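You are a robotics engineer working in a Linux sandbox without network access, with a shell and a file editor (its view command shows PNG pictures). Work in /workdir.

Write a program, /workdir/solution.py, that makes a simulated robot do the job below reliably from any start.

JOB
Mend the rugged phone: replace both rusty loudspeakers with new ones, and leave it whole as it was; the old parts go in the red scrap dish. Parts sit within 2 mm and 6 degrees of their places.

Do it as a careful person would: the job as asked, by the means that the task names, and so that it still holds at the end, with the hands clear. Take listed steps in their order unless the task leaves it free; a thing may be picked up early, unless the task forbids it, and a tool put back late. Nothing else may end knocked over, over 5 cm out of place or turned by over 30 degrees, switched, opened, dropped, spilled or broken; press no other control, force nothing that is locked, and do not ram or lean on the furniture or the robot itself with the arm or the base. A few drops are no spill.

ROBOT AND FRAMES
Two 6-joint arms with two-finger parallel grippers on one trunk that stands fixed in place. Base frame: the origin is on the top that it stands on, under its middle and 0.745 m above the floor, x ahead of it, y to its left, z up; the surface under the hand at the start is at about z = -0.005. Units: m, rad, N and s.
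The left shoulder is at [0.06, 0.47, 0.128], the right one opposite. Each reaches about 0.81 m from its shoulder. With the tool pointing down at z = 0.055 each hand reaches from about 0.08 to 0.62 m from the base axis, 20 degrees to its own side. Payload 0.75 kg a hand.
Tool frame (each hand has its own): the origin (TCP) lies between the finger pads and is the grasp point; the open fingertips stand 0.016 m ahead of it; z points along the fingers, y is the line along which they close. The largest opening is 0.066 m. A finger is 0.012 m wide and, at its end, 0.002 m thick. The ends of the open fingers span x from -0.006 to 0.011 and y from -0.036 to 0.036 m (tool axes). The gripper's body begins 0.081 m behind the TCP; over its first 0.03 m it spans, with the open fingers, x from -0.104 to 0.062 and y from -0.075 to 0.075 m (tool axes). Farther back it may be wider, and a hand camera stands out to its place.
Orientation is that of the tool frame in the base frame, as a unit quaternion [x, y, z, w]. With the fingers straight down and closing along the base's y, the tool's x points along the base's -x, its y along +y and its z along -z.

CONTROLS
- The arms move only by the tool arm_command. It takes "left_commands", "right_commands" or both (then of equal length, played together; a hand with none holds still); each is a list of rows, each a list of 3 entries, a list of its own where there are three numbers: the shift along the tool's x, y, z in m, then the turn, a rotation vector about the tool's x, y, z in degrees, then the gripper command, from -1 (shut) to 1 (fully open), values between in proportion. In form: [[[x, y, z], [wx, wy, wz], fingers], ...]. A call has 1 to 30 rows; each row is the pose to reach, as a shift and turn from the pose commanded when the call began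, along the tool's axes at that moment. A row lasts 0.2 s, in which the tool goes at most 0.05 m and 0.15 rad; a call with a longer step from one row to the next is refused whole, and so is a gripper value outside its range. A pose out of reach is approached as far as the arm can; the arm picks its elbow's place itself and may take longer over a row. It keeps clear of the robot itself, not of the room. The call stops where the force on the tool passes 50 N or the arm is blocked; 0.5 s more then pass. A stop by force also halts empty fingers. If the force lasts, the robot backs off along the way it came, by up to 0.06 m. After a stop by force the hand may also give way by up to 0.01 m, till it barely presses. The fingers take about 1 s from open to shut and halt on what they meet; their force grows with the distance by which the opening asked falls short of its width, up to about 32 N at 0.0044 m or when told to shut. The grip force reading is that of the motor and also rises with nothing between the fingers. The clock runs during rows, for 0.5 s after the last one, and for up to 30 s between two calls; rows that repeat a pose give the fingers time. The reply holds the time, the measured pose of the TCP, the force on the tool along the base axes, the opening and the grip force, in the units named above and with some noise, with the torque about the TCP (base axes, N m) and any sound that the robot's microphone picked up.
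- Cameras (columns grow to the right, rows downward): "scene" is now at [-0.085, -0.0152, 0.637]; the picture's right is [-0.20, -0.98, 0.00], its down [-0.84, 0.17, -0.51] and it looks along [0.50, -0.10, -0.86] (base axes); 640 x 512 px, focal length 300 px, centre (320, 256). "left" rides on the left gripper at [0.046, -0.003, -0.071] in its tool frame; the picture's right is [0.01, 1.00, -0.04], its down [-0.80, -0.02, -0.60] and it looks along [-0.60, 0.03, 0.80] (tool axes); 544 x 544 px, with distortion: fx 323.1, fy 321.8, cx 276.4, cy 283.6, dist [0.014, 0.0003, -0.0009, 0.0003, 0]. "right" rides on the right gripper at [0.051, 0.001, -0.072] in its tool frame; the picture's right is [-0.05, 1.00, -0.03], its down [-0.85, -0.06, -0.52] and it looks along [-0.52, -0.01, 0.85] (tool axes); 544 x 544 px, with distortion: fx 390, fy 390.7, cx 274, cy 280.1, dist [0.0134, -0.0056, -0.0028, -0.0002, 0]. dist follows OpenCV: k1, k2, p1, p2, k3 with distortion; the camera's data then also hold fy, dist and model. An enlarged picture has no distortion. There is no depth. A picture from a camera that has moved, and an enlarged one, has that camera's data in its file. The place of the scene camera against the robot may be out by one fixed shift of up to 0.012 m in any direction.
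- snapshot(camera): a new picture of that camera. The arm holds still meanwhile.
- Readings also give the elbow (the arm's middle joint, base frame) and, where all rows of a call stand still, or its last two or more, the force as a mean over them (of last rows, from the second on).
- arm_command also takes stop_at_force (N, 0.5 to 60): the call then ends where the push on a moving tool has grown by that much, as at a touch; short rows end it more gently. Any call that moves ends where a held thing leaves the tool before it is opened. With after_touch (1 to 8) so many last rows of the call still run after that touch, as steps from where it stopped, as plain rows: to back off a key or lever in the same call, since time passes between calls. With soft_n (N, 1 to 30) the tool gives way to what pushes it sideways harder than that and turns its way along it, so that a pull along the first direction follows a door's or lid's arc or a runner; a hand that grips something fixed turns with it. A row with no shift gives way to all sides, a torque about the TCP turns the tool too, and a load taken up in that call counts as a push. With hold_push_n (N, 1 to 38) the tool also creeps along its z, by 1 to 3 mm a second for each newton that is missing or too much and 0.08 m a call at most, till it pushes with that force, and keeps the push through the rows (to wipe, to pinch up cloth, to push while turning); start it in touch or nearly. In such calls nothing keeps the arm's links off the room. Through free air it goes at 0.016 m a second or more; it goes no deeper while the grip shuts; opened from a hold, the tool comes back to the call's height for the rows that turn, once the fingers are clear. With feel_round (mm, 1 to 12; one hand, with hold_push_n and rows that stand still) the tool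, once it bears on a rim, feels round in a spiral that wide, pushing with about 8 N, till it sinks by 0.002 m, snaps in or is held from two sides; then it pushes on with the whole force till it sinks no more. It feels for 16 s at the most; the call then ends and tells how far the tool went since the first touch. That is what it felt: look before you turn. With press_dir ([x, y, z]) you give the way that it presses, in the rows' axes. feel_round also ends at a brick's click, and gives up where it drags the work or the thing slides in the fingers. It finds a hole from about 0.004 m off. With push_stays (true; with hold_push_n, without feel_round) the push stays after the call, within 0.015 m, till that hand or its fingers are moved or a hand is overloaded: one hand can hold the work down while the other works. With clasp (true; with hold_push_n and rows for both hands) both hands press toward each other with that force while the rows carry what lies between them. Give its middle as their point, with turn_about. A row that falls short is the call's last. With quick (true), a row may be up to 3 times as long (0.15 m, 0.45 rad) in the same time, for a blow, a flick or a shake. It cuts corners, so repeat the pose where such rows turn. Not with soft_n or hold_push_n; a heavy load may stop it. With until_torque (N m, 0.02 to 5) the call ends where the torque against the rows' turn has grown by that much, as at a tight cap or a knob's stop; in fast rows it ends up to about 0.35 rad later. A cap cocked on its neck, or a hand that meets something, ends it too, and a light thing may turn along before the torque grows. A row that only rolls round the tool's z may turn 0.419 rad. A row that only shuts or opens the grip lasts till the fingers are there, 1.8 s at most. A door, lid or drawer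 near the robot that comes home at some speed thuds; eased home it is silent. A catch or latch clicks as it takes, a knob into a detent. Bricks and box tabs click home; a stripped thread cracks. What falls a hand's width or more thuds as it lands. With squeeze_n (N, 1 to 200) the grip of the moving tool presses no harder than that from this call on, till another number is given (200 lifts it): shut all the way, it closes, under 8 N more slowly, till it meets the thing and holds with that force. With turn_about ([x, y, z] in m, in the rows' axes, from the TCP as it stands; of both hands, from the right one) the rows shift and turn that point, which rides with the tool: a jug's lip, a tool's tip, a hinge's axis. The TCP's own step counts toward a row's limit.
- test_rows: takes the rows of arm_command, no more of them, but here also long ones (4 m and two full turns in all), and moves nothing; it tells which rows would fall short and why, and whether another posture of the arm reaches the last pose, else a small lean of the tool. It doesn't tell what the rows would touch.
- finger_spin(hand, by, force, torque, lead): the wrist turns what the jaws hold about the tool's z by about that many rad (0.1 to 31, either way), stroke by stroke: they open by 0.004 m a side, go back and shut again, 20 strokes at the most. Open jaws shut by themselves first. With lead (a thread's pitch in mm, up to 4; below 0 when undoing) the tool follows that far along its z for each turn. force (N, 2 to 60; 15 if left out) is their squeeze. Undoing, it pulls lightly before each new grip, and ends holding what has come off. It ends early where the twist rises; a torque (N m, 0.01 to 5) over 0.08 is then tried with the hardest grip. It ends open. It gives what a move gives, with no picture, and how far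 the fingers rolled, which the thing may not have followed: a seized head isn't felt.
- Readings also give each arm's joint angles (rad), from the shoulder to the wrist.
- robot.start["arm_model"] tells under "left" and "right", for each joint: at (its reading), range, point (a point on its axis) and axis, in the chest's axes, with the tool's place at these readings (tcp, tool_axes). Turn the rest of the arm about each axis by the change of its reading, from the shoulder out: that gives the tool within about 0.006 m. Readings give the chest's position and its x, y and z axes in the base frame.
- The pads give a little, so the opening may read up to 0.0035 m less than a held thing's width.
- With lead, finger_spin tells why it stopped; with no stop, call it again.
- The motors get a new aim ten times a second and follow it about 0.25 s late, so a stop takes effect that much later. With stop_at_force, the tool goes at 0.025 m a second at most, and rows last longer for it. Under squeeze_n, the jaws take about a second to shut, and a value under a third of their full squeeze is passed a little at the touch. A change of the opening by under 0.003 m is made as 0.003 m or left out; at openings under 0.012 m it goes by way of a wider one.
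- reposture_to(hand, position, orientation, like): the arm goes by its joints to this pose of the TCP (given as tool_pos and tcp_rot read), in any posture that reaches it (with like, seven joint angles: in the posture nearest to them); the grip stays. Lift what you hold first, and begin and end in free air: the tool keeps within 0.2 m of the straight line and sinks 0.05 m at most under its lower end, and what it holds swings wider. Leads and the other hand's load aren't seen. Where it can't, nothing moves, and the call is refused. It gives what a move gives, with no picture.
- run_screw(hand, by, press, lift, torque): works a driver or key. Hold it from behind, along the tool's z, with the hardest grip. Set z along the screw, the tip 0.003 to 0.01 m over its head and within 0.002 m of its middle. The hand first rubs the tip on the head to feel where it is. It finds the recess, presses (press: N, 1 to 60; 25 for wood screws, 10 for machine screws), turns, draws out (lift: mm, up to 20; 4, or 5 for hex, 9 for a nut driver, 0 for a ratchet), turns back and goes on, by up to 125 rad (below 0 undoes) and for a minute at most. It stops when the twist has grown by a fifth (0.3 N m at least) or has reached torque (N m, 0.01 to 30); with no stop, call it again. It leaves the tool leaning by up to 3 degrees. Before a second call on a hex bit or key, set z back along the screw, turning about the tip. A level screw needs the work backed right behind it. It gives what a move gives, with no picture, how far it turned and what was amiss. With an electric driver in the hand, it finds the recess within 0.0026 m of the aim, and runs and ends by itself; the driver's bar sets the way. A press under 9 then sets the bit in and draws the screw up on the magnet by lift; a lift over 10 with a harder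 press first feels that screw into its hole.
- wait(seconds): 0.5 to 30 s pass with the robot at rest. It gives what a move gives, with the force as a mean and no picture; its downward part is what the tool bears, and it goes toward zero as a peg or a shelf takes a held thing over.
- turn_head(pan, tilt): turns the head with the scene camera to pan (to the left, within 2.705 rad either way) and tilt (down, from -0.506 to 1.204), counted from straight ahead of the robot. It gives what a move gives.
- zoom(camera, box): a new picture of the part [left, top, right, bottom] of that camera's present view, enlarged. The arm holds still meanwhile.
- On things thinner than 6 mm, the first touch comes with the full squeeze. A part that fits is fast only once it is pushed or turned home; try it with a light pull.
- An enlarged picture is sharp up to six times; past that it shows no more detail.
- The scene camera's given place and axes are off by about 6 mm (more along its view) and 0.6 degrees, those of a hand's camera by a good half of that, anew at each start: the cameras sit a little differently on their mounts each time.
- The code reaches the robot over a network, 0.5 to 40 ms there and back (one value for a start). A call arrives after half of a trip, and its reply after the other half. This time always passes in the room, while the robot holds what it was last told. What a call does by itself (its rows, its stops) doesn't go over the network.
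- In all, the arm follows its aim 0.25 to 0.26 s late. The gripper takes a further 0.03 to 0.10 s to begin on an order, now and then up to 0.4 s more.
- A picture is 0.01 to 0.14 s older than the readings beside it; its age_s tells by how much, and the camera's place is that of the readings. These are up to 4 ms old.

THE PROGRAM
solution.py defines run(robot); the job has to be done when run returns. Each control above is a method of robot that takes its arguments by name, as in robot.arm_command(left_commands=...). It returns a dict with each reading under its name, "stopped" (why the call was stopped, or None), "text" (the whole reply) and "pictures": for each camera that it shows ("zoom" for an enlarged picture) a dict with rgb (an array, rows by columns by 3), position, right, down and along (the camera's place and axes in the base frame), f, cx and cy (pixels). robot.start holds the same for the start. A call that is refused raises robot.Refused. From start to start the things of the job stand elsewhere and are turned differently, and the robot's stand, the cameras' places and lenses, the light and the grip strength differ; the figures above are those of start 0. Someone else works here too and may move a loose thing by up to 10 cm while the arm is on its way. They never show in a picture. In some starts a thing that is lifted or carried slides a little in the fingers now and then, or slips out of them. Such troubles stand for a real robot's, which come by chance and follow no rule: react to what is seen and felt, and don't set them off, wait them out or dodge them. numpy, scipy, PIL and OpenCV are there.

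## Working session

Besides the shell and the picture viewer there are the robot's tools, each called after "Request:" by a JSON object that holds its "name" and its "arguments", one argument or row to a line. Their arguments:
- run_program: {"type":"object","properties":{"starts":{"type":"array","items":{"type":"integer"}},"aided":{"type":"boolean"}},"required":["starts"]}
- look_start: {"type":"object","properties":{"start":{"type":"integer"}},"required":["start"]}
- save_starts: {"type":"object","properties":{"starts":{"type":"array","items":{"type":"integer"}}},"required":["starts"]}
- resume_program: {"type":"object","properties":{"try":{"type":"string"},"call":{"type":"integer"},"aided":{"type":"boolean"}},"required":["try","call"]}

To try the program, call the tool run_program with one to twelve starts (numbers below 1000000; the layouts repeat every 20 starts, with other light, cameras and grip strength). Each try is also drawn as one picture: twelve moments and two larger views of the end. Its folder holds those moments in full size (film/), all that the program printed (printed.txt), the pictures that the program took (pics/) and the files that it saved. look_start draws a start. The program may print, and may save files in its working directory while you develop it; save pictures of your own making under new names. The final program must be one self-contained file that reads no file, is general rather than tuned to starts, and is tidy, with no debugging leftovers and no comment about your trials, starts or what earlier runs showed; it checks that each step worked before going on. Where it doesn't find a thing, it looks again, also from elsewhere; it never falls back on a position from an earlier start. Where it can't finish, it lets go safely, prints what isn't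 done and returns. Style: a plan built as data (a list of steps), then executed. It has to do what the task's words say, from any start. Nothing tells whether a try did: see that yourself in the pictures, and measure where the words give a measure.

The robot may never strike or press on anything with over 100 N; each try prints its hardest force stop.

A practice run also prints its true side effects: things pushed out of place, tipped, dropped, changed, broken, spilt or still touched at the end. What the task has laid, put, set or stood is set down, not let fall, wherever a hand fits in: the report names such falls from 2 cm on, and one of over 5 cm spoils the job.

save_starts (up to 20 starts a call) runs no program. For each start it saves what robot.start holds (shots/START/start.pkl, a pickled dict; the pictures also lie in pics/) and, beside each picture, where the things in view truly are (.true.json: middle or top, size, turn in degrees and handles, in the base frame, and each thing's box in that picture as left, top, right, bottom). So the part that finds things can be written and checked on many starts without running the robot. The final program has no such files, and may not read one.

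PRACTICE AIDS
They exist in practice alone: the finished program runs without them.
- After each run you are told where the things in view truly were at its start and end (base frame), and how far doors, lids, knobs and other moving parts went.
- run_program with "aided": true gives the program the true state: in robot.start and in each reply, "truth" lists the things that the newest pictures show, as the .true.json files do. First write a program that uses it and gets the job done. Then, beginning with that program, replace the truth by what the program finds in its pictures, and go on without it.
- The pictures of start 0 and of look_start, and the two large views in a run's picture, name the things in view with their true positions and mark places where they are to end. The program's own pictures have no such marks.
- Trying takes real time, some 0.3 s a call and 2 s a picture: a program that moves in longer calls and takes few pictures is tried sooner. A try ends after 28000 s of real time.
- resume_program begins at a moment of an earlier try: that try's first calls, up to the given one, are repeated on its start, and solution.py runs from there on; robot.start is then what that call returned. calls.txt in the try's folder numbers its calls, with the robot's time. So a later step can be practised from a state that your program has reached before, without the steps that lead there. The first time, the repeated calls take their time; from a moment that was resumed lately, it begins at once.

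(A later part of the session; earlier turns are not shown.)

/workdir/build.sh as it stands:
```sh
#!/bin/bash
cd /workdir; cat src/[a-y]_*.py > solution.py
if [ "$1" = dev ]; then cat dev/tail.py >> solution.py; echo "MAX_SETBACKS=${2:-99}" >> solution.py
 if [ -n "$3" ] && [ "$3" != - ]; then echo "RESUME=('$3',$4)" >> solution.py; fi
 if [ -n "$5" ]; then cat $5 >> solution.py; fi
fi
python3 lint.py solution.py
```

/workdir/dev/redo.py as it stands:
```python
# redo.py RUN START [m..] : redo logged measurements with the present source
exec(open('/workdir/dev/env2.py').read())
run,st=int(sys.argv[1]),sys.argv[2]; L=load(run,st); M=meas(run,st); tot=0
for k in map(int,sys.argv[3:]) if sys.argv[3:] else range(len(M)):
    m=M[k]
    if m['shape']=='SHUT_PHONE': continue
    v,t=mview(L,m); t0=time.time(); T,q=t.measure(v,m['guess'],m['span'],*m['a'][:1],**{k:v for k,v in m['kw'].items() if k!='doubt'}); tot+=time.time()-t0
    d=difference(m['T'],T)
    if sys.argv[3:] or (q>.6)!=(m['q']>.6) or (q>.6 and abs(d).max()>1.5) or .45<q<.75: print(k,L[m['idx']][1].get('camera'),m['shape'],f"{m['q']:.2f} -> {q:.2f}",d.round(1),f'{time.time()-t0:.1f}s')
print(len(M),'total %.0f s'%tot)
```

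```bash
cd /workdir && cat src/e_arm.py
```

```text
# ---------------------------------------------------------------------- arms

TIP = nudge(4, 0, 16)  # the middle between the fingertips, in the tool's frame
WRIST = (0, 0, -0.216)  # the wrist's centre, from the fingertips
ARM_LENGTH, OPEN = 0.606, 0.066
BEARING = 16  # newtons that tell of a touch, whatever the friction in the joints
SAG = np.array([0, 45, 18, 20, 45, 0]) * 1e-3  # rad per metre of level lever
STICKING = np.array([6.5, 0, 7.3, 2.5, 2, 3.7]) * 1e-3  # rad
STICKING_LOADED = np.array([0, 25, 0, 0, 0, 0]) * 1e-3  # rad per metre of level lever
STIFFNESS = np.array([43, 265, 227, 78, 37, 10.4])  # N m per rad
FINGER = np.array([(5, 0, 0), (-5, 0, 0), (5, 1.5, 0), (17, 28.6, -60), (-25.5, 5.5, -60),
                   (-25.5, 40, -60)]) * MM  # its corners, from its tip


def open_finger_edges():
    y, edges = OPEN / 2 / MM, []
    for k in (-1, 1):
        edges += [straight((5.02, k * y, 0), (-5.02, k * y, 0), (0, -k, 0), DARK, 10),
                  straight((-5.02, k * y, 0), (-11.18, k * (y + 1.64), -18), (0, -k, 0), DARK, 10),
                  straight((5.02, k * (y + 1.47), 0), (8.6, k * (y + 9.59), -18), (1, 0, 0), DARK, 10)]
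    return np.vstack(edges) * np.r_[[MM] * 3, [1] * 9]


class Link:
    """Passes calls to the robot; keeps the newest readings and what was heard."""

    def __init__(self, robot):
        self.robot, self.readings, self.heard = robot, robot.start, ""

    def call(self, control, **arguments):
        try:
            reply = getattr(self.robot, control)(**arguments)
        except self.robot.Refused as refusal:
            raise Setback(f"{control} was refused: {refusal}")
        if "left_tool_pos" in reply:
            self.readings = reply
        self.heard += "".join(line for line in reply["text"].splitlines() if line.startswith("heard"))
        return reply


class Chain:
    """The kinematics of one arm, up to its fingertips."""

    def __init__(self, model, chest):
        self.used = np.linalg.norm(model["axis"], axis=1) > 0.5
        self.zero, self.limits, axes, points = (np.array(model[key], float)[self.used]
                                                for key in ("at", "range", "axis", "point"))
        self.axes, self.points = axes / np.linalg.norm(axes, axis=1)[:, None], points + chest
        self.end = pose(turn(turn_vector(np.transpose(model["tool_axes"]))),
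                        np.add(model["tcp"], chest)) @ TIP
        self.shoulder = np.r_[self.points[0, :2], self.points[1, 2]]

    def forward(self, joints):
        """The pose of the fingertips and its Jacobian."""
        T, axes, points = np.eye(4), [], []
        for axis, point, angle in zip(self.axes, self.points, joints - self.zero):
            axes.append(T[:3, :3] @ axis)
            points.append(apply(T, point))
            rotation = turn(axis * angle)
            T = T @ pose(rotation, point - rotation @ point)
        T = T @ self.end
        return T, np.hstack([np.cross(axes, T[:3, 3] - points), axes]).T

    def solve(self, goal, joints):
        for _ in range(40):
            T, jacobian = self.forward(joints)
            error = np.r_[goal[:3, 3] - T[:3, 3], turn_vector(goal[:3, :3] @ T[:3, :3].T)]
            if np.abs(error).max() < 1e-6:
                break
            step = np.linalg.solve(jacobian.T @ jacobian + 1e-6 * np.eye(6), jacobian.T @ error)
            joints = joints + step / max(1, np.abs(step).max() / 0.4)
        return joints

    def slack(self, joints):
        """How far each joint sags below its command, and how far it trails it by friction."""
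        levers = self.forward(joints)[1][2]
        return SAG * levers, STICKING + STICKING_LOADED * np.abs(levers)

    def order(self, joints, direction=0):
        """The command that takes the joints to these angles when they turn this way."""
        sag, sticking = self.slack(joints)
        return joints + sag + sticking * np.clip(direction, -1, 1)

    def twist(self, T):
        """How far the hand is turned out of the arm's plane, in rad."""
        out = apply(T, WRIST) - self.shoulder
        return np.angle(complex(*out[:2]) / complex(*-T[:2, 0]))

    def posture(self, T):
        """The joints for a pose, with the elbow up and the wrist not wound round."""
        out = apply(T, WRIST) - self.shoulder
        start = apply(self.end, WRIST) - self.shoulder
        swing = np.angle(complex(*out[:2]) / complex(*start[:2])) * self.axes[0, 2]
        joints = np.array([self.zero[0] + swing, 0.2, 1.6, 0, 1.3, 0])
        now, jacobian = self.forward(joints)
        joints[5] = (self.twist(now) - self.twist(T)) * np.sign(jacobian[5, 5])
        joints = self.solve(T, joints)
        if (np.abs(difference(self.forward(joints)[0], T)).max() > 1
                or (joints < self.limits[:, 0]).any() or (joints > self.limits[:, 1]).any()):
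            raise Setback("a pose is out of reach")
        return joints

    def strain(self, T):
        """How awkward it is to work at a pose and just above it."""
        out = apply(T, WRIST) - self.shoulder
        stretch, twist = np.linalg.norm(out + 0.04 * UP), abs(np.degrees(self.twist(T)))
        if not 0.2 < stretch < 0.58 or twist > 158:
            return np.inf
        level = np.hypot(*out[:2])
        slope = np.arctan2(out[2], level) - np.arccos(np.linalg.norm(out) / ARM_LENGTH)
        bend = T[:3, 2] @ np.r_[np.sin(slope) * out[:2] / level, -np.cos(slope)]
        if bend < 0.4:  # a nearly straight wrist cannot be steered
            return np.inf
        return (twist / 110) ** 4 + (max(0, stretch - 0.545) / 0.02) ** 2 + 5 * (1 + T[2, 2])


class Arm:
    """One arm with its hand and camera.  Its poses are those of the fingertips, as read."""

    def __init__(self, link, side):
        self.link, self.side = link, side
        self.chain = Chain(link.readings["arm_model"][side], link.readings["chest position"])
        self.home = nudge(260, self.chain.shoulder[1] / MM, 110) @ stance()
        self.aim = self.chain.forward(self.chain.order(self.joints()))[0]  # the commanded pose
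        self.opening = OPEN
        self.mount = None  # the fingertips in the camera's frame
        self.load = None  # the held thing
        self.grip, self.hold = None, None  # the fingertips in its frame, as meant and as measured
        self.mat, self.slant = 0.0, np.eye(3)  # the mat's height and tilt as this arm reads them

    def read(self, name):
        return np.array(self.link.readings[f"{self.side}_{name}"])

    def joints(self):
        """The joint angles, sharpened by the finer reading of the tool's position."""
        joints = self.read("joint angles")[self.chain.used]
        T, jacobian = self.chain.forward(joints)
        return joints + np.linalg.pinv(jacobian[:3]) @ (self.read("tool_pos") - apply(T, -TIP[:3, 3]))

    def tip(self):
        return self.chain.forward(self.joints())[0]

    def command(self, rows):
        reply = self.link.call("arm_command", **{f"{self.side}_commands": [
            [list(row[:3] * MM), list(row[3:]), 2 * self.opening / OPEN - 1] for row in rows]})
        self.aim = self.aim @ inverse(TIP) @ nudge(*rows[-1]) @ TIP
        if reply["stopped"]:
            self.aim = self.tip()
            raise Setback(reply["stopped"])

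    def send(self, path):
        """Command the poses of a list of joint angles."""
        poses, last = [], self.aim
        for T in (self.chain.forward(joints)[0] for joints in path):
            step = difference(last, T)
            parts = 1 + int(max(np.linalg.norm(step[:3]) / 42, np.linalg.norm(step[3:]) / 7.5))
            poses += [last @ nudge(*step * (k + 1) / parts) for k in range(parts)]
            last = T
        grain = np.r_[[0.1] * 3, [np.degrees(1e-3)] * 3]
        for first in range(0, len(poses), 22):
            self.command([np.round(difference(self.aim @ inverse(TIP), T @ inverse(TIP)) / grain) * grain
                          for T in poses[first:first + 22]])

    def learn(self, before):
        """Judge the commanded pose anew from where a free move has ended; give the correction."""
        joints = self.joints()
        command, (sag, sticking) = self.chain.solve(self.aim, joints), self.chain.slack(joints)
        ahead, moved = command - joints - sag, joints - before
        friction = np.where(np.abs(moved) > 1e-3, np.sign(moved) * sticking,
                            np.clip(ahead, -0.8 * sticking, 0.8 * sticking))
        aim = self.chain.forward(command - np.repeat([0.5, 0.25], 3) * (ahead - friction))[0]
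        correction, self.aim = aim @ inverse(self.aim), aim
        return correction

    def move(self, goal, step=30):
        """Take the fingertips along a straight line, step millimetres a row."""
        start, first, last = self.tip(), self.joints(), self.chain.posture(goal)
        count = 1 + int(max(np.linalg.norm(difference(start, goal)[:3]) / step,
                            np.abs(last - first).max() / 0.11))
        way = [first]
        for share in np.arange(1, count + 1) / count:
            joints = first + share * (last - first)
            for _ in range(5):
                T, jacobian = self.chain.forward(joints)
                joints[:3] += np.linalg.solve(jacobian[:3, :3], (start + share * (goal - start) - T)[:3, 3])
            way.append(joints)
        path = [self.chain.order(joints, change / 3e-3 * count)
                for joints, change in zip(way[1:], np.diff(way, axis=0))]
        self.send(path + path[-1:])
        self.learn(first if np.abs(last - first).max() < 0.2 else way[-2])

    def settle(self, goal, within, height):
        """Creep up to a pose, to within so many millimetres across and in height.

        The wrist, which sticks least, makes the small corrections.
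        """
        learnt = np.eye(4)
        for _ in range(12):
            joints = self.joints()
            T, jacobian = self.chain.forward(joints)
            shift, rotation = (goal - T)[:3, 3], turn_vector(goal[:3, :3] @ T[:3, :3].T)
            shift[2] *= abs(shift[2]) > height * MM
            coarse = shift[2] or np.linalg.norm(shift) > 3 * MM or np.hypot(*rotation[:2]) > 0.025
            if not coarse and np.linalg.norm(shift) < within * MM and abs(rotation[2]) < 0.014 * within:
                return True
            if self.read("ft_force")[2] > BEARING:
                break
            change = np.linalg.solve(jacobian, np.r_[shift, rotation]) * bool(coarse)
            change[:3] *= np.abs(change[:3]) > (2e-3, 6e-4, 1.5e-3)
            wanted = np.r_[shift, rotation] - jacobian[:, :3] @ change[:3]
            change[3:] = np.linalg.solve(jacobian[[0, 1, 5], 3:], wanted[[0, 1, 5]])
            self.send([self.chain.order(joints + 0.8 * change, change / np.repeat([1e-4, 2e-3], 3))])
            learnt = self.learn(joints) @ learnt
        self.aim = inverse(learnt) @ self.aim
        return False

    def lower(self, depth, step=2.0):
        """Go down in small steps until the hand or its load bears on something."""
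        start, joints = self.tip(), self.joints()
        heights = [start[2, 3]]
        for drop in np.arange(step, depth, step):
            goal = self.chain.solve(raised(start, -drop), joints)
            self.send([self.chain.order(goal, (goal - joints) / 5e-4)])
            joints, force = goal, self.read("ft_force")[2]
            heights.append(self.tip()[2, 3])
            stalled = len(heights) > 3 and heights[-3] - heights[-1] < step * MM
            if force > BEARING or (stalled and force > 6):
                return
        raise Setback("nothing was felt under the hand")

    def strained(self, joints, force):
        """The command that makes the hand, held at these joints, exert a force."""
        jacobian = self.chain.forward(joints)[1]
        change = np.linalg.solve(jacobian, np.r_[force, 0, 0, 0])
        return self.chain.order(joints, change / 0.2) + jacobian[:3].T @ force / STIFFNESS

    def press(self, newtons, until=lambda: False):
        """Press down ever harder, up to a force or until something has happened."""
        joints = self.joints()
        for force in np.arange(6, newtons + 20, 4):
            if self.read("ft_force")[2] > newtons or until():
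                break
            self.send([self.strained(joints, -force * UP)] * 2)

    def slide(self, goal):
        """Bearing down lightly, push ever harder toward a pose until the hand has nearly got there."""
        joints, start = self.joints(), self.tip()
        way = (goal - start)[:3, 3] * (1, 1, 0) / distance(goal, start)
        for force in np.arange(1, 7):
            self.send([self.strained(joints, force * way - 3 * UP)] * 2)
            shift = (self.tip() - start)[:3, 3]
            if shift @ way > 0.7 * distance(goal, start) or shift[2] < -1.5 * MM:
                break

    def relax(self):
        self.send([self.chain.order(self.joints())] * 2)

    def fingers(self, opening):
        if opening != self.opening:
            self.opening = opening
            self.command([np.zeros(6)])

    def holds(self):
        return self.load is not None and self.read("width") > 0.006

    def holds_true(self):
        """Whether the load sits so in the hand that it can be put in its seat."""
        error = np.abs(difference(self.grip, self.hold))
        return (not self.load.shape.plain and abs(self.hold[1, 1]) > 0.9
                and (error < (4, 4, 2.5, 8, 14, 8)).all())

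    def release(self, opening=OPEN):
        self.relax()
        self.load = None
        self.fingers(opening)

    def rise(self, millimetres, step=6):
        self.move(raised(self.tip(), millimetres), step)

    def travel(self, goal, height=70):
        """Go to a pose, crossing at least so many millimetres over the mat."""
        missing = lambda T: max(0, height + (self.mat - T[2, 3]) / MM)
        for _ in range(3):
            if missing(self.tip()) > 3:
                self.rise(missing(self.tip()), 15)
        self.move(raised(goal, missing(goal)))
        if missing(goal) > 3:
            self.move(goal, 15)

    def park(self):
        if distance(self.tip(), self.home) > 0.02:
            self.travel(self.home)

    def snapshot(self):
        return View(self.link.call("snapshot", camera=self.side)["pictures"][self.side])

    def calibrate(self):
        """Find the open fingertips in the hand camera's picture; tell whether that worked."""
        view, edges = self.snapshot(), open_finger_edges()
        guess = inverse(view.pose) @ self.tip()
        fits = [view.fit(guess @ nudge(*shift), lambda T, fine: edges, (30, 30, 30, 0.35, 0.35, 0.35),
                         (20, 14, 9, 5, 3, 2, 2)) for shift in product((-7, 0, 7), (-7, 0, 7), (-4, 4))]
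        self.mount, agreement = max(fits, key=lambda fit: fit[1])
        return agreement > 0.85

    def look(self):
        """A view from the hand without its fingers and load; the load's seat is measured anew."""
        view, tip = self.snapshot(), self.tip()
        view.pose = tip @ inverse(self.mount)
        for side in (-1, 1):
            view.hide(apply(tip, (FINGER + (0, self.read("width") / 2, 0)) * (1, side, 1)))
        if self.load and not self.load.shape.plain:
            T, agreement = self.load.measure(view, tip @ inverse(self.hold), 8)
            if agreement < 0.55:
                raise Setback(f"the {self.load.name} does not sit well in the hand")
            self.hold = inverse(T) @ tip
        if self.load:
            view.hide(self.load.corners(tip @ inverse(self.hold)))
        return view

    def peer(self, T):
        """A view of the bench round a pose, from high over it."""
        out = complex(*(T[:3, 3] - self.chain.shoulder)[:2])
        foot = nudge(*self.chain.shoulder[:2] / MM, about_z=np.angle(out, deg=True))
        self.travel(foot @ nudge(np.clip(abs(out) / MM - 40, 220, 470), 0, 130) @ stance())
        view = self.look()
        self.park()
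        return view

    def locate(self, thing, view=None, span=10, headings=range(-8, 9, 4)):
        """Measure a thing with the hand camera, in this arm's readings."""
        T, agreement = thing.recognise(view or self.look(), thing.pose, span, headings)
        if agreement < (SURE if thing.small else 0.6):
            thing.shape = thing.shapes[0]
            raise Setback(f"the {thing.name} is not where it was")
        thing.pose, self.mat = T, T[2, 3] - thing.level * MM
        if T[2, 2] > 0.99 and not thing.shape.plain:
            self.slant = T[:3, :3] @ levelled(T)[:3, :3].T

    def upright(self, T):
        """A level pose as this arm would read it."""
        return pose(self.slant @ levelled(T)[:3, :3], T[:3, 3])

    def onto(self, thing, place, above=0):
        """The fingertips over a place on a thing; they do not follow a small one that lies aslant."""
        base = self.upright(thing.pose) if thing.small else thing.pose
        return raised(pose((base @ place)[:3, :3], (thing.pose @ place)[:3, 3]), above)

    def hover(self, thing, place, above=45, height=70):
        """Stand off from a place on a thing, with that place in view, and measure the thing."""
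        thing.pose = self.upright(thing.seen)
        thing.pose[2, 3] = self.mat + thing.level * MM
        goal = thing.pose @ place
        back = goal @ nudge(12, 0, above / goal[2, 2])
        self.travel(pose(back[:3, :3], np.r_[back[:2, 3], goal[2, 3] + above * MM]), height)
        self.locate(thing, span=35, headings=range(-16, 17, 4))

    def align(self, thing, place, within, above=0):
        """Bring the fingertips to a place on a thing, by eye."""
        self.move(self.onto(thing, place, above + 1), 6)
        for _ in range(4):
            if not self.settle(self.onto(thing, place, above), 0.7 * within, 0.8 * within):
                self.relax()
                self.rise(3)
            self.locate(thing)
            error = np.abs(difference(self.onto(thing, place, above), self.tip()))
            if error[:3].max() < within and error[3:].max() < 4:
                return
        raise Setback(f"the hand does not come to rest at the {thing.name}")

    def grasp(self, thing, heading, lean, along=None):
        """Close the fingers on a thing, across a heading in its frame."""
        thing.misses.append((self, heading))
        self.fingers(OPEN)
        self.hover(thing, thing.grip(heading, lean, along))
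        opening = min(OPEN, thing.width(heading) + 0.010)
        self.fingers(opening)
        self.move(self.onto(thing, thing.grip(heading, lean, along), 22), 15)
        self.locate(thing)
        self.grip, width = thing.grip(heading, lean, along), thing.width(heading)
        self.align(thing, self.grip, (opening - width) / MM / 4, thing.shape.height)
        self.align(thing, self.grip, 1)
        self.hold = inverse(thing.pose) @ self.tip()
        self.fingers(0)
        if not 0.88 < self.read("width") / width < 1.05:
            self.fingers(opening)
            raise Setback(f"the fingers missed the {thing.name}")
        self.load, thing.misses = thing, []
```

```bash
cd /workdir && cat src/g_job.py
```

```text
# ------------------------------------------------------------------- the job

SEATS = ((-47, 0, SEAT_Z, 0), (21, 0, SEAT_Z, 180))  # the contacts face the battery between them
PAD_GIVE = 0.001
LEANS = (0, 8, 16, 24, 32)
PULLING = ((30, 15), (24, 5), (16, -10))  # leans and places on the cover that leave the other hand room
TIPPING = (-35, 47)  # the hand's lean before and after it tips a loudspeaker over
TRIES = 14

Way = namedtuple("Way", "strain arm grip goal")  # grip: heading and lean; goal: an index


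class Job:
    """The steps of the repair.  Each looks first, and returns True once its aim is met."""

    def __init__(self, robot):
        self.link = Link(robot)
        self.arms = [Arm(self.link, side) for side in ("left", "right")]
        self.scene = None
        self.phone, self.cover = Thing("phone", PHONE), Thing("cover", COVER)
        self.dish = Thing("scrap dish", DISH)
        self.rusty = [Thing("rusty loudspeaker", RUSTY, *toppled(RUST, BROWN)) for _ in range(2)]
        self.new = [Thing("new loudspeaker", NEW, *toppled(BLACK, DARK)) for _ in range(2)]
        self.parts = [self.phone, self.cover, *self.rusty, *self.new]
        self.sized = False  # the parts' size has been felt
        self.pressed = set()

    def latched(self):
        """Whether the cover is fast: it pops as it comes off, and snaps as it goes home."""
        return self.link.heard.rfind("snap") >= self.link.heard.rfind("pop")

    def holder_of(self, thing):
        return next((arm for arm in self.arms if arm.load is thing), None)

    # Finding things

    def resize(self, scale):
        for part in self.parts:
            part.scale = scale

    def survey(self, *things):
        """Clear the view, and find things that are needed."""
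        for arm in self.arms:
            arm.park()
        self.scene.refresh()
        for thing in things:
            if not self.find(thing):
                raise Setback(f"the {thing.name} is nowhere to be seen")

    def find(self, thing):
        """Look for a thing unless it is in a hand; tell whether its place is known."""
        if self.holder_of(thing):
            return True
        for view, guess in self.sightings(thing):
            T, agreement = thing.recognise(view, guess, 35, range(-30, 31, 6))
            if agreement > SURE and abs(T[2, 3]) < 0.09:
                self.note(thing, T)
                return True
        thing.seen, thing.shape = None, thing.shapes[0]
        return False

    def sightings(self, thing):
        """Views with a likely pose of a thing: from the scene camera, then from the hands."""
        name = "cover" if thing is self.phone else thing.name
        others = [other for other in self.others(thing) if other.name == name]
        yield from self.scene.sightings(thing, others)
        middle = Scene.MIDDLE if thing.pose is None else nudge(*thing.pose[:2, 3] / MM)
        for arm in self.arms:
            view = arm.peer(middle)
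            for other in others:
                view.hide(other.corners(other.seen, 2.2 if other.small else 1))
            for guess in thing.candidates(view, middle, 120, thing.shapes):
                yield view, guess

    def note(self, thing, T):
        """Keep a pose that was found, at the height of what the thing lies on."""
        phone = self.phone
        if thing is self.dish:
            thing.seen, ratio = self.scene.ground(T, 0)
            thing.scale *= ratio
        elif thing is phone:
            thing.seen = self.scene.ground(T, 0)[0]
        elif thing is self.cover and self.latched():
            thing.level = SEAT_Z * thing.scale
            thing.seen, ratio = self.scene.ground(T, thing.level)
            phone.pose = phone.seen = raised(thing.seen, -thing.level)
            if not self.sized:
                self.resize(thing.scale * ratio)
        else:
            for half, level in ((COVER.half, SEAT_Z), (PHONE.half, 12), (np.inf, 2)):
                thing.level = level * thing.scale
                thing.seen = self.scene.ground(T, thing.level)[0]
                if (np.abs(difference(phone.seen, thing.seen)[:2]) < half * thing.scale).all():
                    break
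        thing.pose = thing.seen

    def others(self, thing):
        return [other for other in self.parts + [self.dish] if other.seen is not None and other is not thing]

    def relay_places(self, thing):
        """Free poses, at one spot that both arms reach."""
        room, needed = self.scene.room(self.others(thing)), 38 + thing.shapes[0].half[0]

        def cost(T):
            reach = max(np.linalg.norm((T[:3, 3] - arm.chain.shoulder)[:2]) for arm in self.arms)
            return (max(0, needed - room(T[:3, 3])) + max(0, reach - 0.53) * 400
                    + max(0, 0.19 - np.hypot(*T[:2, 3])) * 400 + distance(T, self.phone.seen) * 30)

        spot = min((nudge(x, y) for x, y in product(range(150, 360, 5), range(-90, 91, 5))), key=cost)
        return [spot @ nudge(about_z=heading) for heading in range(0, 360, 20)]

    def side_place(self, arm, extent=(-40, 40), leans=()):
        """A pose for the load on the arm's own side, with room so far along it and for these leans."""
        room, side = self.scene.room(self.others(arm.load)), np.sign(arm.chain.shoulder[1])
        spine = np.outer(np.linspace(*extent, 9), (MM, 0, 0))
        grips = [arm.grip] + [stance(0, lean) for lean in leans]

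        def cost(T):
            needed = 62 + max(0, T[0, 3] / MM - 330)  # the leaflet stands at the back
            return (max(0, needed - room(apply(T, spine)).min()) + distance(T, self.phone.seen) * 30
                    + 3 * max(arm.chain.strain(T @ grip) for grip in grips))

        foot = nudge(*arm.chain.shoulder[:2] / MM)
        return min((foot @ nudge(about_z=-side * bearing) @ nudge(reach, about_z=heading)
                    for bearing, reach, heading
                    in product(range(0, 70, 3), range(200, 350, 15), range(0, 360, 20))), key=cost)

    # Carrying

    def crowding(self, thing, start, heading):
        """By how many millimetres other things are in the way of the fingers."""
        half = thing.width(heading) / 2 + 0.005
        fingers = apply(start @ nudge(about_z=heading), [(0, -half, 0), (0, half, 0)])
        return sum(np.clip(10 - other.gap(fingers).min(), 0, 10) for other in self.others(thing)
                   if other.gap(start[:3, 3]) > 0)

    def easiest(self, thing, start, goals):
        """The Way to take a thing from a pose, or else from the hand it is in, to one of some goals."""
        carrier, ways = self.holder_of(thing), []
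        if start is None:
            ways = [Way(carrier.chain.strain(goal @ carrier.grip), carrier, None, k)
                    for k, goal in enumerate(goals)]
        else:
            loose = thing.small and thing.level < SEAT_Z * thing.scale
            for heading, lean in product((0, 180, 90, 270) if loose else (0, 180), LEANS):
                grip, bother = thing.grip(heading, lean), self.crowding(thing, start, heading)
                for arm in self.arms:
                    strain = (arm.chain.strain(start @ grip) + bother + 5 * bool(heading % 180)
                              + 3 * thing.misses.count((arm, heading)))
                    ways += [Way(strain + arm.chain.strain(goal @ grip), arm, (heading, lean), k)
                             for k, goal in enumerate(goals)]
        return min(ways, key=lambda way: way.strain)

    def fetch(self, thing, target, places):
        """Get a thing into a hand that can take it to one of these places on the target.

        Gives that place; or None, if the thing was only laid down on the way.
        """
        goals, carrier = [target.seen @ place for place in places], self.holder_of(thing)
        start = None if carrier else thing.seen
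        way, stop = self.easiest(thing, start, goals), None
        if carrier and target is self.phone and not carrier.holds_true():
            way = way._replace(strain=np.inf)
        for relay in self.relay_places(thing) if thing.small or not carrier else [self.side_place(carrier)]:
            first = self.easiest(thing, start, [relay])
            strain = (20 if carrier else 2.5) + first.strain + self.easiest(thing, relay, goals).strain
            if strain < way.strain:
                way, stop = first._replace(strain=strain), relay
        if way.strain == np.inf:
            raise Setback(f"the {thing.name} or its place is out of reach")
        if not carrier:
            self.pick_up(way.arm, thing, *way.grip)
        if stop is not None:
            return self.lay_down(way.arm, stop)
        return places[way.goal] if carrier else self.fetch(thing, target, places)

    def pick_up(self, arm, thing, heading, lean):
        arm.grasp(thing, heading, lean)
        self.pressed.discard(thing)
        thing.seen = None
        arm.rise(12, 3)
        if not arm.holds():
            raise Setback(f"the {thing.name} slipped out of the fingers")
        arm.look()

    def crossing(self, arm, goal):
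        """How high the fingertips must be to carry their load to a pose."""
        way = np.linspace(arm.tip()[:3, 3], goal[:3, 3], 30)
        over_phone = self.phone.gap(way).min() < 30 + 2 * arm.load.shapes[0].half[0]
        return (48 if over_phone else 30) + (0 if arm.load.small else 12) + arm.grip[2, 3] / MM

    def lay_down(self, arm, place):
        """Carry the load to a free place on the bench and set it down."""
        place = arm.upright(place)
        place[2, 3] = arm.mat
        goal = raised(place @ arm.grip, 14)
        arm.travel(goal, self.crossing(arm, goal))
        self.set_down(arm)

    def set_down(self, arm):
        thing = arm.load
        arm.lower(60)
        thing.pose = arm.tip() @ inverse(arm.hold)
        arm.release(min(OPEN, arm.read("width") + 0.012))
        arm.rise(20)

    def turn_face_up(self, speaker):
        """Take a toppled loudspeaker to a free place, and tip it over until its grille is on top."""
        way = self.easiest(speaker, speaker.seen, [speaker.seen])
        arm = way.arm
        self.pick_up(arm, speaker, *way.grip)
        place = self.side_place(arm, (-80, 110), TIPPING)
        self.lay_down(arm, place)
        for _ in range(3):
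            speaker.pose = place
            self.survey(speaker)
            if not speaker.shape.plain:
                break
            heading = 180 if abs(difference(place, speaker.seen)[5]) > 90 else 0
            self.pick_up(arm, speaker, heading, TIPPING[0])
            arm.move(raised(arm.tip(), 8) @ nudge(about_y=TIPPING[0] - TIPPING[1]))
            self.set_down(arm)

    # Steps

    def get_ready(self):
        """Look at the bench, and find each hand's fingertips in its camera."""
        self.scene = Scene(self.link)
        for arm in self.arms:
            arm.fingers(OPEN)
            for heading in (0, -30, 30):
                arm.travel(arm.home @ nudge(20, -70 * np.sign(arm.home[1, 3]), about_z=heading))
                if arm.calibrate():
                    break
            else:
                raise Setback(f"the {arm.side} fingers are not clear in their camera")
        self.survey(self.cover, self.dish, *self.new)
        return True

    def open_phone(self):
        """Pull the cover off and lay it aside."""
        phone, cover = self.phone, self.cover
        self.survey(cover)
        arm = self.holder_of(cover)
        if not arm and not self.latched() and distance(cover.seen, phone.seen) > 0.11:
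            self.survey(phone)
            for speaker, seat in zip(self.rusty, SEATS):
                speaker.pose = speaker.seen = phone.seen @ phone.place(*seat)
            return True
        arm = arm or self.pull_off_cover()
        self.lay_down(arm, self.side_place(arm))
        return False

    def pull_off_cover(self):
        """Lift the cover, with the other hand holding the phone down if need be; give the arm."""
        cover = self.cover

        def cost(way):
            arm, heading, (lean, along) = way
            return (arm.chain.strain(cover.seen @ cover.grip(heading, lean, along)) - along / 20
                    + distance(arm.home, cover.seen @ cover.place(heading=heading) @ cover.place(-JAW_X)) * 20)

        arm, heading, grip = min(product(self.arms, (0, 180), PULLING), key=cost)
        arm.grasp(cover, heading, *grip)
        if not self.pull(arm, 5):
            helper = self.arms[arm is self.arms[0]]
            self.pin(helper, heading + 180)
            if not self.pull(arm, 32):
                raise Setback("the cover does not come off")
            self.unpin(helper)
        cover.seen = None
        arm.rise(20, 4)
        if arm.holds():
            self.resize((arm.read("width") + PAD_GIVE) / (2 * COVER.half[1] * MM))
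            self.sized = True
        arm.look()
        return arm

    def pull(self, arm, newtons):
        """Pull upward ever harder until the cover is heard to come free."""
        joints, height = arm.joints(), arm.tip()[2, 3]
        for force in np.arange(1, newtons + 1, 2):
            if not self.latched() or arm.tip()[2, 3] > height + 0.006:
                break
            arm.send([arm.strained(joints, force * UP)] * 2)
        if self.latched():
            arm.send([arm.chain.order(joints)] * 2)
        return not self.latched()

    def pin(self, arm, heading):
        """Hold the phone down by a jaw of its holder, leaning away from the other hand."""
        cover = self.cover
        top = cover.place(heading=heading) @ cover.place(-JAW_X, 0, JAW_Z - SEAT_Z)
        jaw = min((top @ stance(swing, 30, swing + roll) for swing, roll in product((0, -25, 25), (-45, 45))),
                  key=lambda place: arm.chain.strain(cover.seen @ place) + 2 * abs(place[1, 2]))
        arm.fingers(OPEN)
        arm.hover(cover, jaw, 50)
        arm.align(cover, jaw, 2, above=8)
        arm.fingers(0)
        arm.lower(18)
        arm.press(20)

    def unpin(self, arm):
        arm.relax()
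        arm.rise(6)
        arm.move(arm.tip() @ nudge(20, 0, -70))
        arm.park()

    def next_of(self, speakers, done, goal):
        """The loudspeaker to deal with next: one that is in a hand, or the nearest to a goal."""
        loose = [speaker for speaker in speakers if speaker not in done]
        if not loose:
            raise Setback("a loudspeaker is nowhere to be seen")
        return min(loose, key=lambda speaker: 0 if self.holder_of(speaker) else distance(speaker.seen, goal))

    def scrap(self, count):
        """Take a rusty loudspeaker to the dish, until so many lie in it."""
        dish = self.dish
        self.survey(self.phone, dish)
        speakers = list(filter(self.find, self.rusty))
        scrapped = [speaker for speaker in speakers
                    if speaker.seen is not None and dish.gap(speaker.seen[:3, 3]) < -10]
        if len(scrapped) >= count:
            return True
        speaker = self.next_of(speakers, scrapped, dish.seen)
        places = [dish.place(heading=heading) @ dish.place(x, 0, 3)
                  for heading, x in product(range(0, 360, 90), (-17, 17))]
        for other in scrapped:
            gaps = [distance(dish.seen @ place, other.seen) for place in places]
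            places = [place for place, gap in zip(places, gaps) if gap > max(gaps) - MM]
        place = self.fetch(speaker, dish, places)
        if place is not None:
            arm = self.holder_of(speaker)
            mat = arm.mat
            arm.hover(dish, place @ arm.grip, 32, self.crossing(arm, dish.seen))
            goal = dish.pose @ place
            goal[2, 3] = mat + 0.016
            arm.move(goal @ arm.grip, 8)
            self.set_down(arm)
        return False

    def fit_speaker(self, count):
        """Put a new loudspeaker in a free seat and press it home, until so many are fitted."""
        phone = self.phone
        self.survey(phone)
        speakers = list(filter(self.find, self.new))
        fitted = {seat: speaker for seat, speaker in product(SEATS, self.pressed.intersection(speakers))
                  if (self.seat_error(speaker, phone.place(*seat))[[0, 1, 5]] < (3.5, 3.5, 6)).all()}
        if len(fitted) >= count:
            return True
        seat = phone.place(*next(seat for seat in SEATS if seat not in fitted))
        self.mount(self.next_of(speakers, fitted.values(), phone.seen @ seat), seat, 14)
        return False

    def close_phone(self):
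        """Put the cover back and press it until it snaps home."""
        self.survey(self.cover)
        if self.latched():
            return True
        self.survey(self.phone)
        self.mount(self.cover, self.phone.place(z=SEAT_Z), 40)
        return False

    def seat_error(self, thing, seat):
        return np.abs(difference(self.phone.pose @ seat, thing.pose))

    def mount(self, thing, seat, newtons):
        """Bring a thing one stage nearer to being fast in its seat."""
        if thing.shape.plain and not self.holder_of(thing):
            self.turn_face_up(thing)
        elif self.fetch(thing, self.phone, [seat]) is not None:
            arm = self.holder_of(thing)
            aside = 0 if thing.small else -55 * np.sign(self.phone.seen[0, 1])  # the cover hides the phone
            arm.hover(self.phone, seat @ nudge(y=aside) @ arm.hold, 24, self.crossing(arm, self.phone.seen))
            self.insert(arm, seat)
            self.press_home(arm, thing, seat, newtons)

    def insert(self, arm, seat):
        """Lower the load into its seat from just over it, until it is seen to be down."""
        phone, thing = self.phone, arm.load
        seated = (1.5, 1.5, 1.4, 3, 5, 4) if thing.small else (0.9, 0.9, 2.3, 2, 2, 0.8)

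        def over(height):
            return phone.pose @ raised(seat, height) @ arm.hold

        for aside in (0,) if thing.small else (0.3, 0):
            arm.move(pose(position=aside * (arm.tip() - over(12))[:3, 3]) @ over(12), 8)
            arm.locate(phone)
        for _ in range(4):
            arm.move(over(4.5), 3)
            for _ in range(3):
                arm.settle(over(4.5), 0.45, 1.1)
                arm.locate(phone)
                if distance(over(4.5), arm.tip()) < 0.7 * MM:
                    break
            arm.lower(20, 1.5)
            for _ in range(4):
                arm.locate(phone)
                thing.pose, thing.level = arm.tip() @ inverse(arm.hold), seat[2, 3] / MM
                if (self.seat_error(thing, seat) < seated).all() or self.latched():
                    return arm.release(min(OPEN, arm.read("width") + 0.010))
                arm.slide(over(0))
            arm.relax()
            arm.rise(3)
        raise Setback(f"the {thing.name} does not go into its seat")

    def press_home(self, arm, thing, seat, newtons):
        """Press on a seated thing with the shut fingers, and see that it sits right."""
        heading = 0 if arm.grip[0, 0] < 0 else 180
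        tops = [thing.place(z=thing.shape.height) @ stance(heading, lean) for lean in LEANS]
        arm.rise(16)
        arm.fingers(OPEN)
        arm.align(thing, min(tops, key=lambda top: arm.chain.strain(thing.pose @ top)), 2.5, above=6)
        arm.fingers(0)
        arm.lower(18)
        arm.press(newtons, until=self.latched)
        arm.relax()
        arm.rise(12)
        arm.fingers(OPEN)
        if not (self.sits_right(arm, thing, seat) if thing.small else self.latched()):
            raise Setback(f"the {thing.name} does not sit right")
        self.pressed.add(thing)

    def sits_right(self, arm, speaker, seat):
        view = arm.look()
        arm.locate(speaker, view)
        view.hide(speaker.corners(speaker.pose))
        arm.locate(self.phone, view)
        return (self.seat_error(speaker, seat) < (1.5, 1.5, 1, 3.5, 6, 4)).all()

    # Setbacks

    def recover(self):
        """Take the strain off the arms and lift the hands clear."""
        for arm in self.arms:
            if arm.load and not arm.holds():
                arm.load.pose, arm.load = arm.tip() @ inverse(arm.hold), None
            elif arm.load is self.cover and self.latched():
                arm.release()
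        for arm in self.arms:
            if distance(arm.tip(), arm.home) > 0.02:
                arm.relax()
                arm.rise(10)

    def stand_down(self, arm):
        """Set down what a hand still holds, and take the hand away."""
        if arm.load:
            self.lay_down(arm, self.side_place(arm))
        arm.park()


def attempt(action, *arguments):
    """Give what an action gives, or tell of its setback and give None."""
    try:
        return action(*arguments)
    except Setback as setback:
        print(f"Setback: {setback}.")
        return None


def run(robot):
    job = Job(robot)
    plan = [
        ("find the phone, the dish and the new loudspeakers", job.get_ready),
        ("take the cover off", job.open_phone),
        ("put the first rusty loudspeaker in the dish", job.scrap, 1),
        ("put the second rusty loudspeaker in the dish", job.scrap, 2),
        ("fit the first new loudspeaker", job.fit_speaker, 1),
        ("fit the second new loudspeaker", job.fit_speaker, 2),
        ("put the cover back", job.close_phone),
    ]
    for number, (_, step, *arguments) in enumerate(plan):
        for _ in range(TRIES):
            done = attempt(step, *arguments)
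            if done:
                break
            if done is None:
                attempt(job.recover)
        else:
            for arm in job.arms:
                attempt(job.stand_down, arm)
            print("Not done: " + "; ".join(entry[0] for entry in plan[number:]) + ".")
            return
    print("The phone is mended.")
```

```bash
cd /workdir && cat dev/tail.py && cat tr && cat dev/ed.py && cat lint.py
```

```text
# ---- dev logging
import pickle, traceback, time as _time
np.set_printoptions(precision=1,suppress=True,linewidth=250)
_LOG=[]; _TR=[]; _state={'setbacks':0}
def _tr(*a): _TR.append(f'{len(_LOG)-1} '+' '.join(str(x) for x in a))
def _slim(r):
    d={k:v for k,v in r.items() if k!='pictures'}
    d['pictures']={c:{**{k:v for k,v in p.items() if k!='rgb'},'jpg':cv2.imencode('.jpg',np.ascontiguousarray(p['rgb'][...,::-1]),[1,96,cv2.IMWRITE_JPEG_SAMPLING_FACTOR,0x111111])[1]} for c,p in r['pictures'].items()}
    return d
_call=Link.call
def _c(self,control,**kw):
    r=_call(self,control,**kw); _LOG.append((control,kw,_slim(r)))
    ex=[l for l in r['text'].split('\n') if l.startswith('heard') or 'short' in l]
    if ex or r['stopped']: _tr('!!',ex,r['stopped'] or '')
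    return r
Link.call=_c
_vi=View.__init__
def _v(self,p): _vi(self,p); self.idx=len(_LOG)-1
View.__init__=_v
_MEAS=[]; _m=Thing.measure
def _mm(self,view,guess,span,*a,**kw):
    T,q=_m(self,view,guess,span,*a,**kw); sh=[k for k,v in globals().items() if v is self.shapes[0]][0]+str(self.shapes.index(self.shape) or '')
    _MEAS.append(dict(idx=view.idx,shape=sh,scale=self.scale,cam=view.pose.copy(),guess=guess.copy(),T=T.copy(),q=q,span=span,a=a,kw=kw,clear=np.packbits(view.clear)))
    _tr('    '+'mc'['effort' in kw]+'%d'%(len(_MEAS)-1),_LOG[view.idx][1].get('camera'),sh,round(q,2),difference(guess,T)); return T,q
Thing.measure=_mm
def _wrap(cls,name,post=None,pre=False):
    f=getattr(cls,name)
    def g(self,*a,**kw):
        n=len(_LOG)
        if pre: _tr('==' if pre==2 else '-',name,*[getattr(x,'side',None) or getattr(x,'name',None) or (x if np.isscalar(x) else '') for x in a])
        r=f(self,*a,**kw)
        if post: _tr('  ',name,post(self,n,r,*a))
        return r
    setattr(cls,name,g)
def _zf(s,n,r,*a): return ' '.join(f"{l[2][s.side+'_tool_pos'][2]*1e3:.1f}/{l[2][s.side+'_ft_force'][2]:.0f}" for l in _LOG[n:])
STEPS='get_ready open_phone scrap fit_speaker close_phone'.split()
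for n_ in STEPS: _wrap(Job,n_,pre=2)
for n_ in 'pick_up lay_down insert press_home pin turn_face_up'.split(): _wrap(Job,n_,pre=1)
_wrap(Arm,'lower',_zf); _wrap(Arm,'press',_zf); _wrap(Arm,'slide',_zf); _wrap(Arm,'peer',pre=1); _wrap(Job,'pull',lambda s,n,r,a,f:f'{r} '+_zf(a,n,r))
_wrap(Arm,'settle',lambda s,n,r,g,*a:f'{len(_LOG)-n} {(s.tip()-g)[:3,3]*1e3} {difference(g,s.tip())[3:]}')
_wrap(Arm,'grasp',lambda s,n,r,t,h,l,*a:f"w {s.read('width')} of {2*t.shape.half[1]*t.scale:.1f} hold {difference(s.grip,s.hold)} head {h} lean {l} q {s.joints()}")
_wrap(Arm,'calibrate',lambda s,n,r:f'{r} {s.mount[:3,3]*1e3}')
_wrap(Job,'resize',lambda s,n,r,k:round(float(k),4))
_wrap(Job,'seat_error',lambda s,n,r,t,seat:difference(s.phone.pose@seat,t.pose))
class _Abort(BaseException): pass
_si=Setback.__init__
def _s(self,*a):
    _si(self,*a); _tr('SETBACK',*a); _state['setbacks']+=1
    if _state['setbacks']>MAX_SETBACKS: _tr([f.name for f in traceback.extract_stack(limit=9) if f.name!='g']); raise _Abort()
Setback.__init__=_s
import io
_STATES={}; RESUME=None; experiment=None
class _P(pickle.Pickler):
    def persistent_id(self,o):
        if isinstance(o,Shape) and not o.plain: return [k for k,v in globals().items() if v is o][0]
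        if isinstance(o,type) and globals().get(o.__name__) is o: return o.__name__
        if o is _state.get('robot'): return 'robot'
        if isinstance(o,View): return 'none'
class _U(pickle.Unpickler):
    def persistent_load(self,k): return _state['robot'] if k=='robot' else globals().get(k)
def _keep(name):
    f=getattr(Job,name)
    def g(self,*a):
        if _state.get('skip'):
            if _state['skip'][0]!=(name,a): return True
            old=_U(io.BytesIO(_state.pop('skip')[1])).load()
            for o,n in [(old,self)]+list(zip(old.arms,self.arms))+list(zip(old.parts+[old.dish],self.parts+[self.dish])):
                for k,v in n.__dict__.items(): o.__dict__.setdefault(k,v)
            self.__dict__=old.__dict__
            if experiment: experiment(self); raise _Done()
        self.link.readings={k:v for k,v in self.link.readings.items() if k!='pictures'}
        b=io.BytesIO(); _P(b).dump(self); _STATES[len(_LOG)-1]=((name,a),b.getvalue())
        return f(self,*a)
    setattr(Job,name,g)
for n_ in STEPS: _keep(n_)
class _Done(BaseException): pass
_run=run
def run(robot):
    _state['robot']=robot
    if RESUME:
        S=pickle.load(open(f'/workdir/runs/{RESUME[0]}/states.pkl','rb')); _state['skip']=S[RESUME[1]]
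        robot.start.update({**S['start'],**robot.start}); _LOG.extend([('old',{},{'pictures':{}})]*RESUME[1])
    _STATES['start']={k:v for k,v in robot.start.items() if k!='pictures'}
    _LOG.append(('start',{},_slim(robot.start)))
    try: _run(robot)
    except _Abort: print('aborted')
    except _Done: pass
    finally:
        for n,o in (('log',_LOG),('meas',_MEAS),('states',_STATES)): pickle.dump(o,open(n+'.pkl','wb'))
        open('trace.txt','w').write('\n'.join(_TR)+'\n')
#!/bin/bash
# tr RUN START [from-pattern] : compact trace
f=$(ls -d /workdir/runs/$(printf %03d $1)_start$2)/trace.txt
sed -n "/${3:-.}/,\$p" $f | sed 's/ bias .*//; s/  */ /g; s/\[ /[/; s/-0\. /0 /g; s/0\. /0 /g' | cut -c1-${W:-170}
def sub(f,a,b):
    import glob
    f=glob.glob('/workdir/src/'+f+'*')[0] if len(f)==1 else f
    s=open(f).read(); assert s.count(a)==1,(f,a,s.count(a)); open(f,'w').write(s.replace(a,b))
def span(f,a,b,new):
    import glob
    f=glob.glob('/workdir/src/'+f+'*')[0] if len(f)==1 else f
    s=open(f).read(); assert s.count(a)==1,(f,a,s.count(a)); i=s.index(a); j=s.index(b,i+1) if b else len(s); open(f,'w').write(s[:i]+new+s[j:])
# reports global names that are used but never defined, and definitions never used
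import sys,ast,builtins,symtable,re
src=open(sys.argv[1]).read(); top=symtable.symtable(src,'x','exec')
have={s.get_name() for s in top.get_symbols() if s.is_assigned() or s.is_imported() or s.is_namespace()}|set(dir(builtins))
def walk(t):
    for s in t.get_symbols():
        if s.is_global() and s.is_referenced() and s.get_name() not in have: print('UNDEFINED',s.get_name(),'in',t.get_name())
    for c in t.get_children(): walk(c)
walk(top)
for n in ast.walk(ast.parse(src)):
    if isinstance(n,ast.ClassDef):
        mine={f.name for f in n.body if isinstance(f,ast.FunctionDef)}|{a.attr for a in ast.walk(n) if isinstance(a,ast.Attribute) and isinstance(a.ctx,ast.Store)}|{a.id for b in n.body if isinstance(b,(ast.Assign,ast.AnnAssign)) for a in ast.walk(b) if isinstance(a,ast.Name)}
        for a in ast.walk(n):
            if isinstance(a,ast.Attribute) and isinstance(a.value,ast.Name) and a.value.id=='self' and a.attr not in mine and not n.bases: print('NO ATTR',n.name,a.attr,a.lineno)
if len(sys.argv)>2:
    for name in set(re.findall(r'def (\w+)',src))|set(re.findall(r'^([A-Z_]+) =',src,re.M)):
        if len(re.findall(r'\b'+name+r'\b',src))<2 and name not in('run','__init__'): print('UNUSED',name)
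```

```bash
cd /workdir && ./build.sh dev 6 && python3 dev/redo.py 36 7 2>&1 | tail -40 | cut -c1-150
```

```text
0 scene COVER 0.81 -> 0.81 [ 0.8 -3.1  4.5 -1.2 -0.7 -0.5] 0.2s
4 scene NEW 1.00 -> 1.00 [ 0.6  1.1  2.1  0.  -0.1 -0. ] 0.1s
Traceback (most recent call last):
  File "/workdir/dev/redo.py", line 7, in <module>
    v,t=mview(L,m); t0=time.time(); T,q=t.measure(v,m['guess'],m['span'],*m['a'][:1],**{k:v for k,v in m['kw'].items() if k!='doubt'}); tot+=time.time
        ~~~~~^^^^^
  File "<string>", line 11, in mview
  File "<string>", line 30, in mthing
IndexError: tuple index out of range
```

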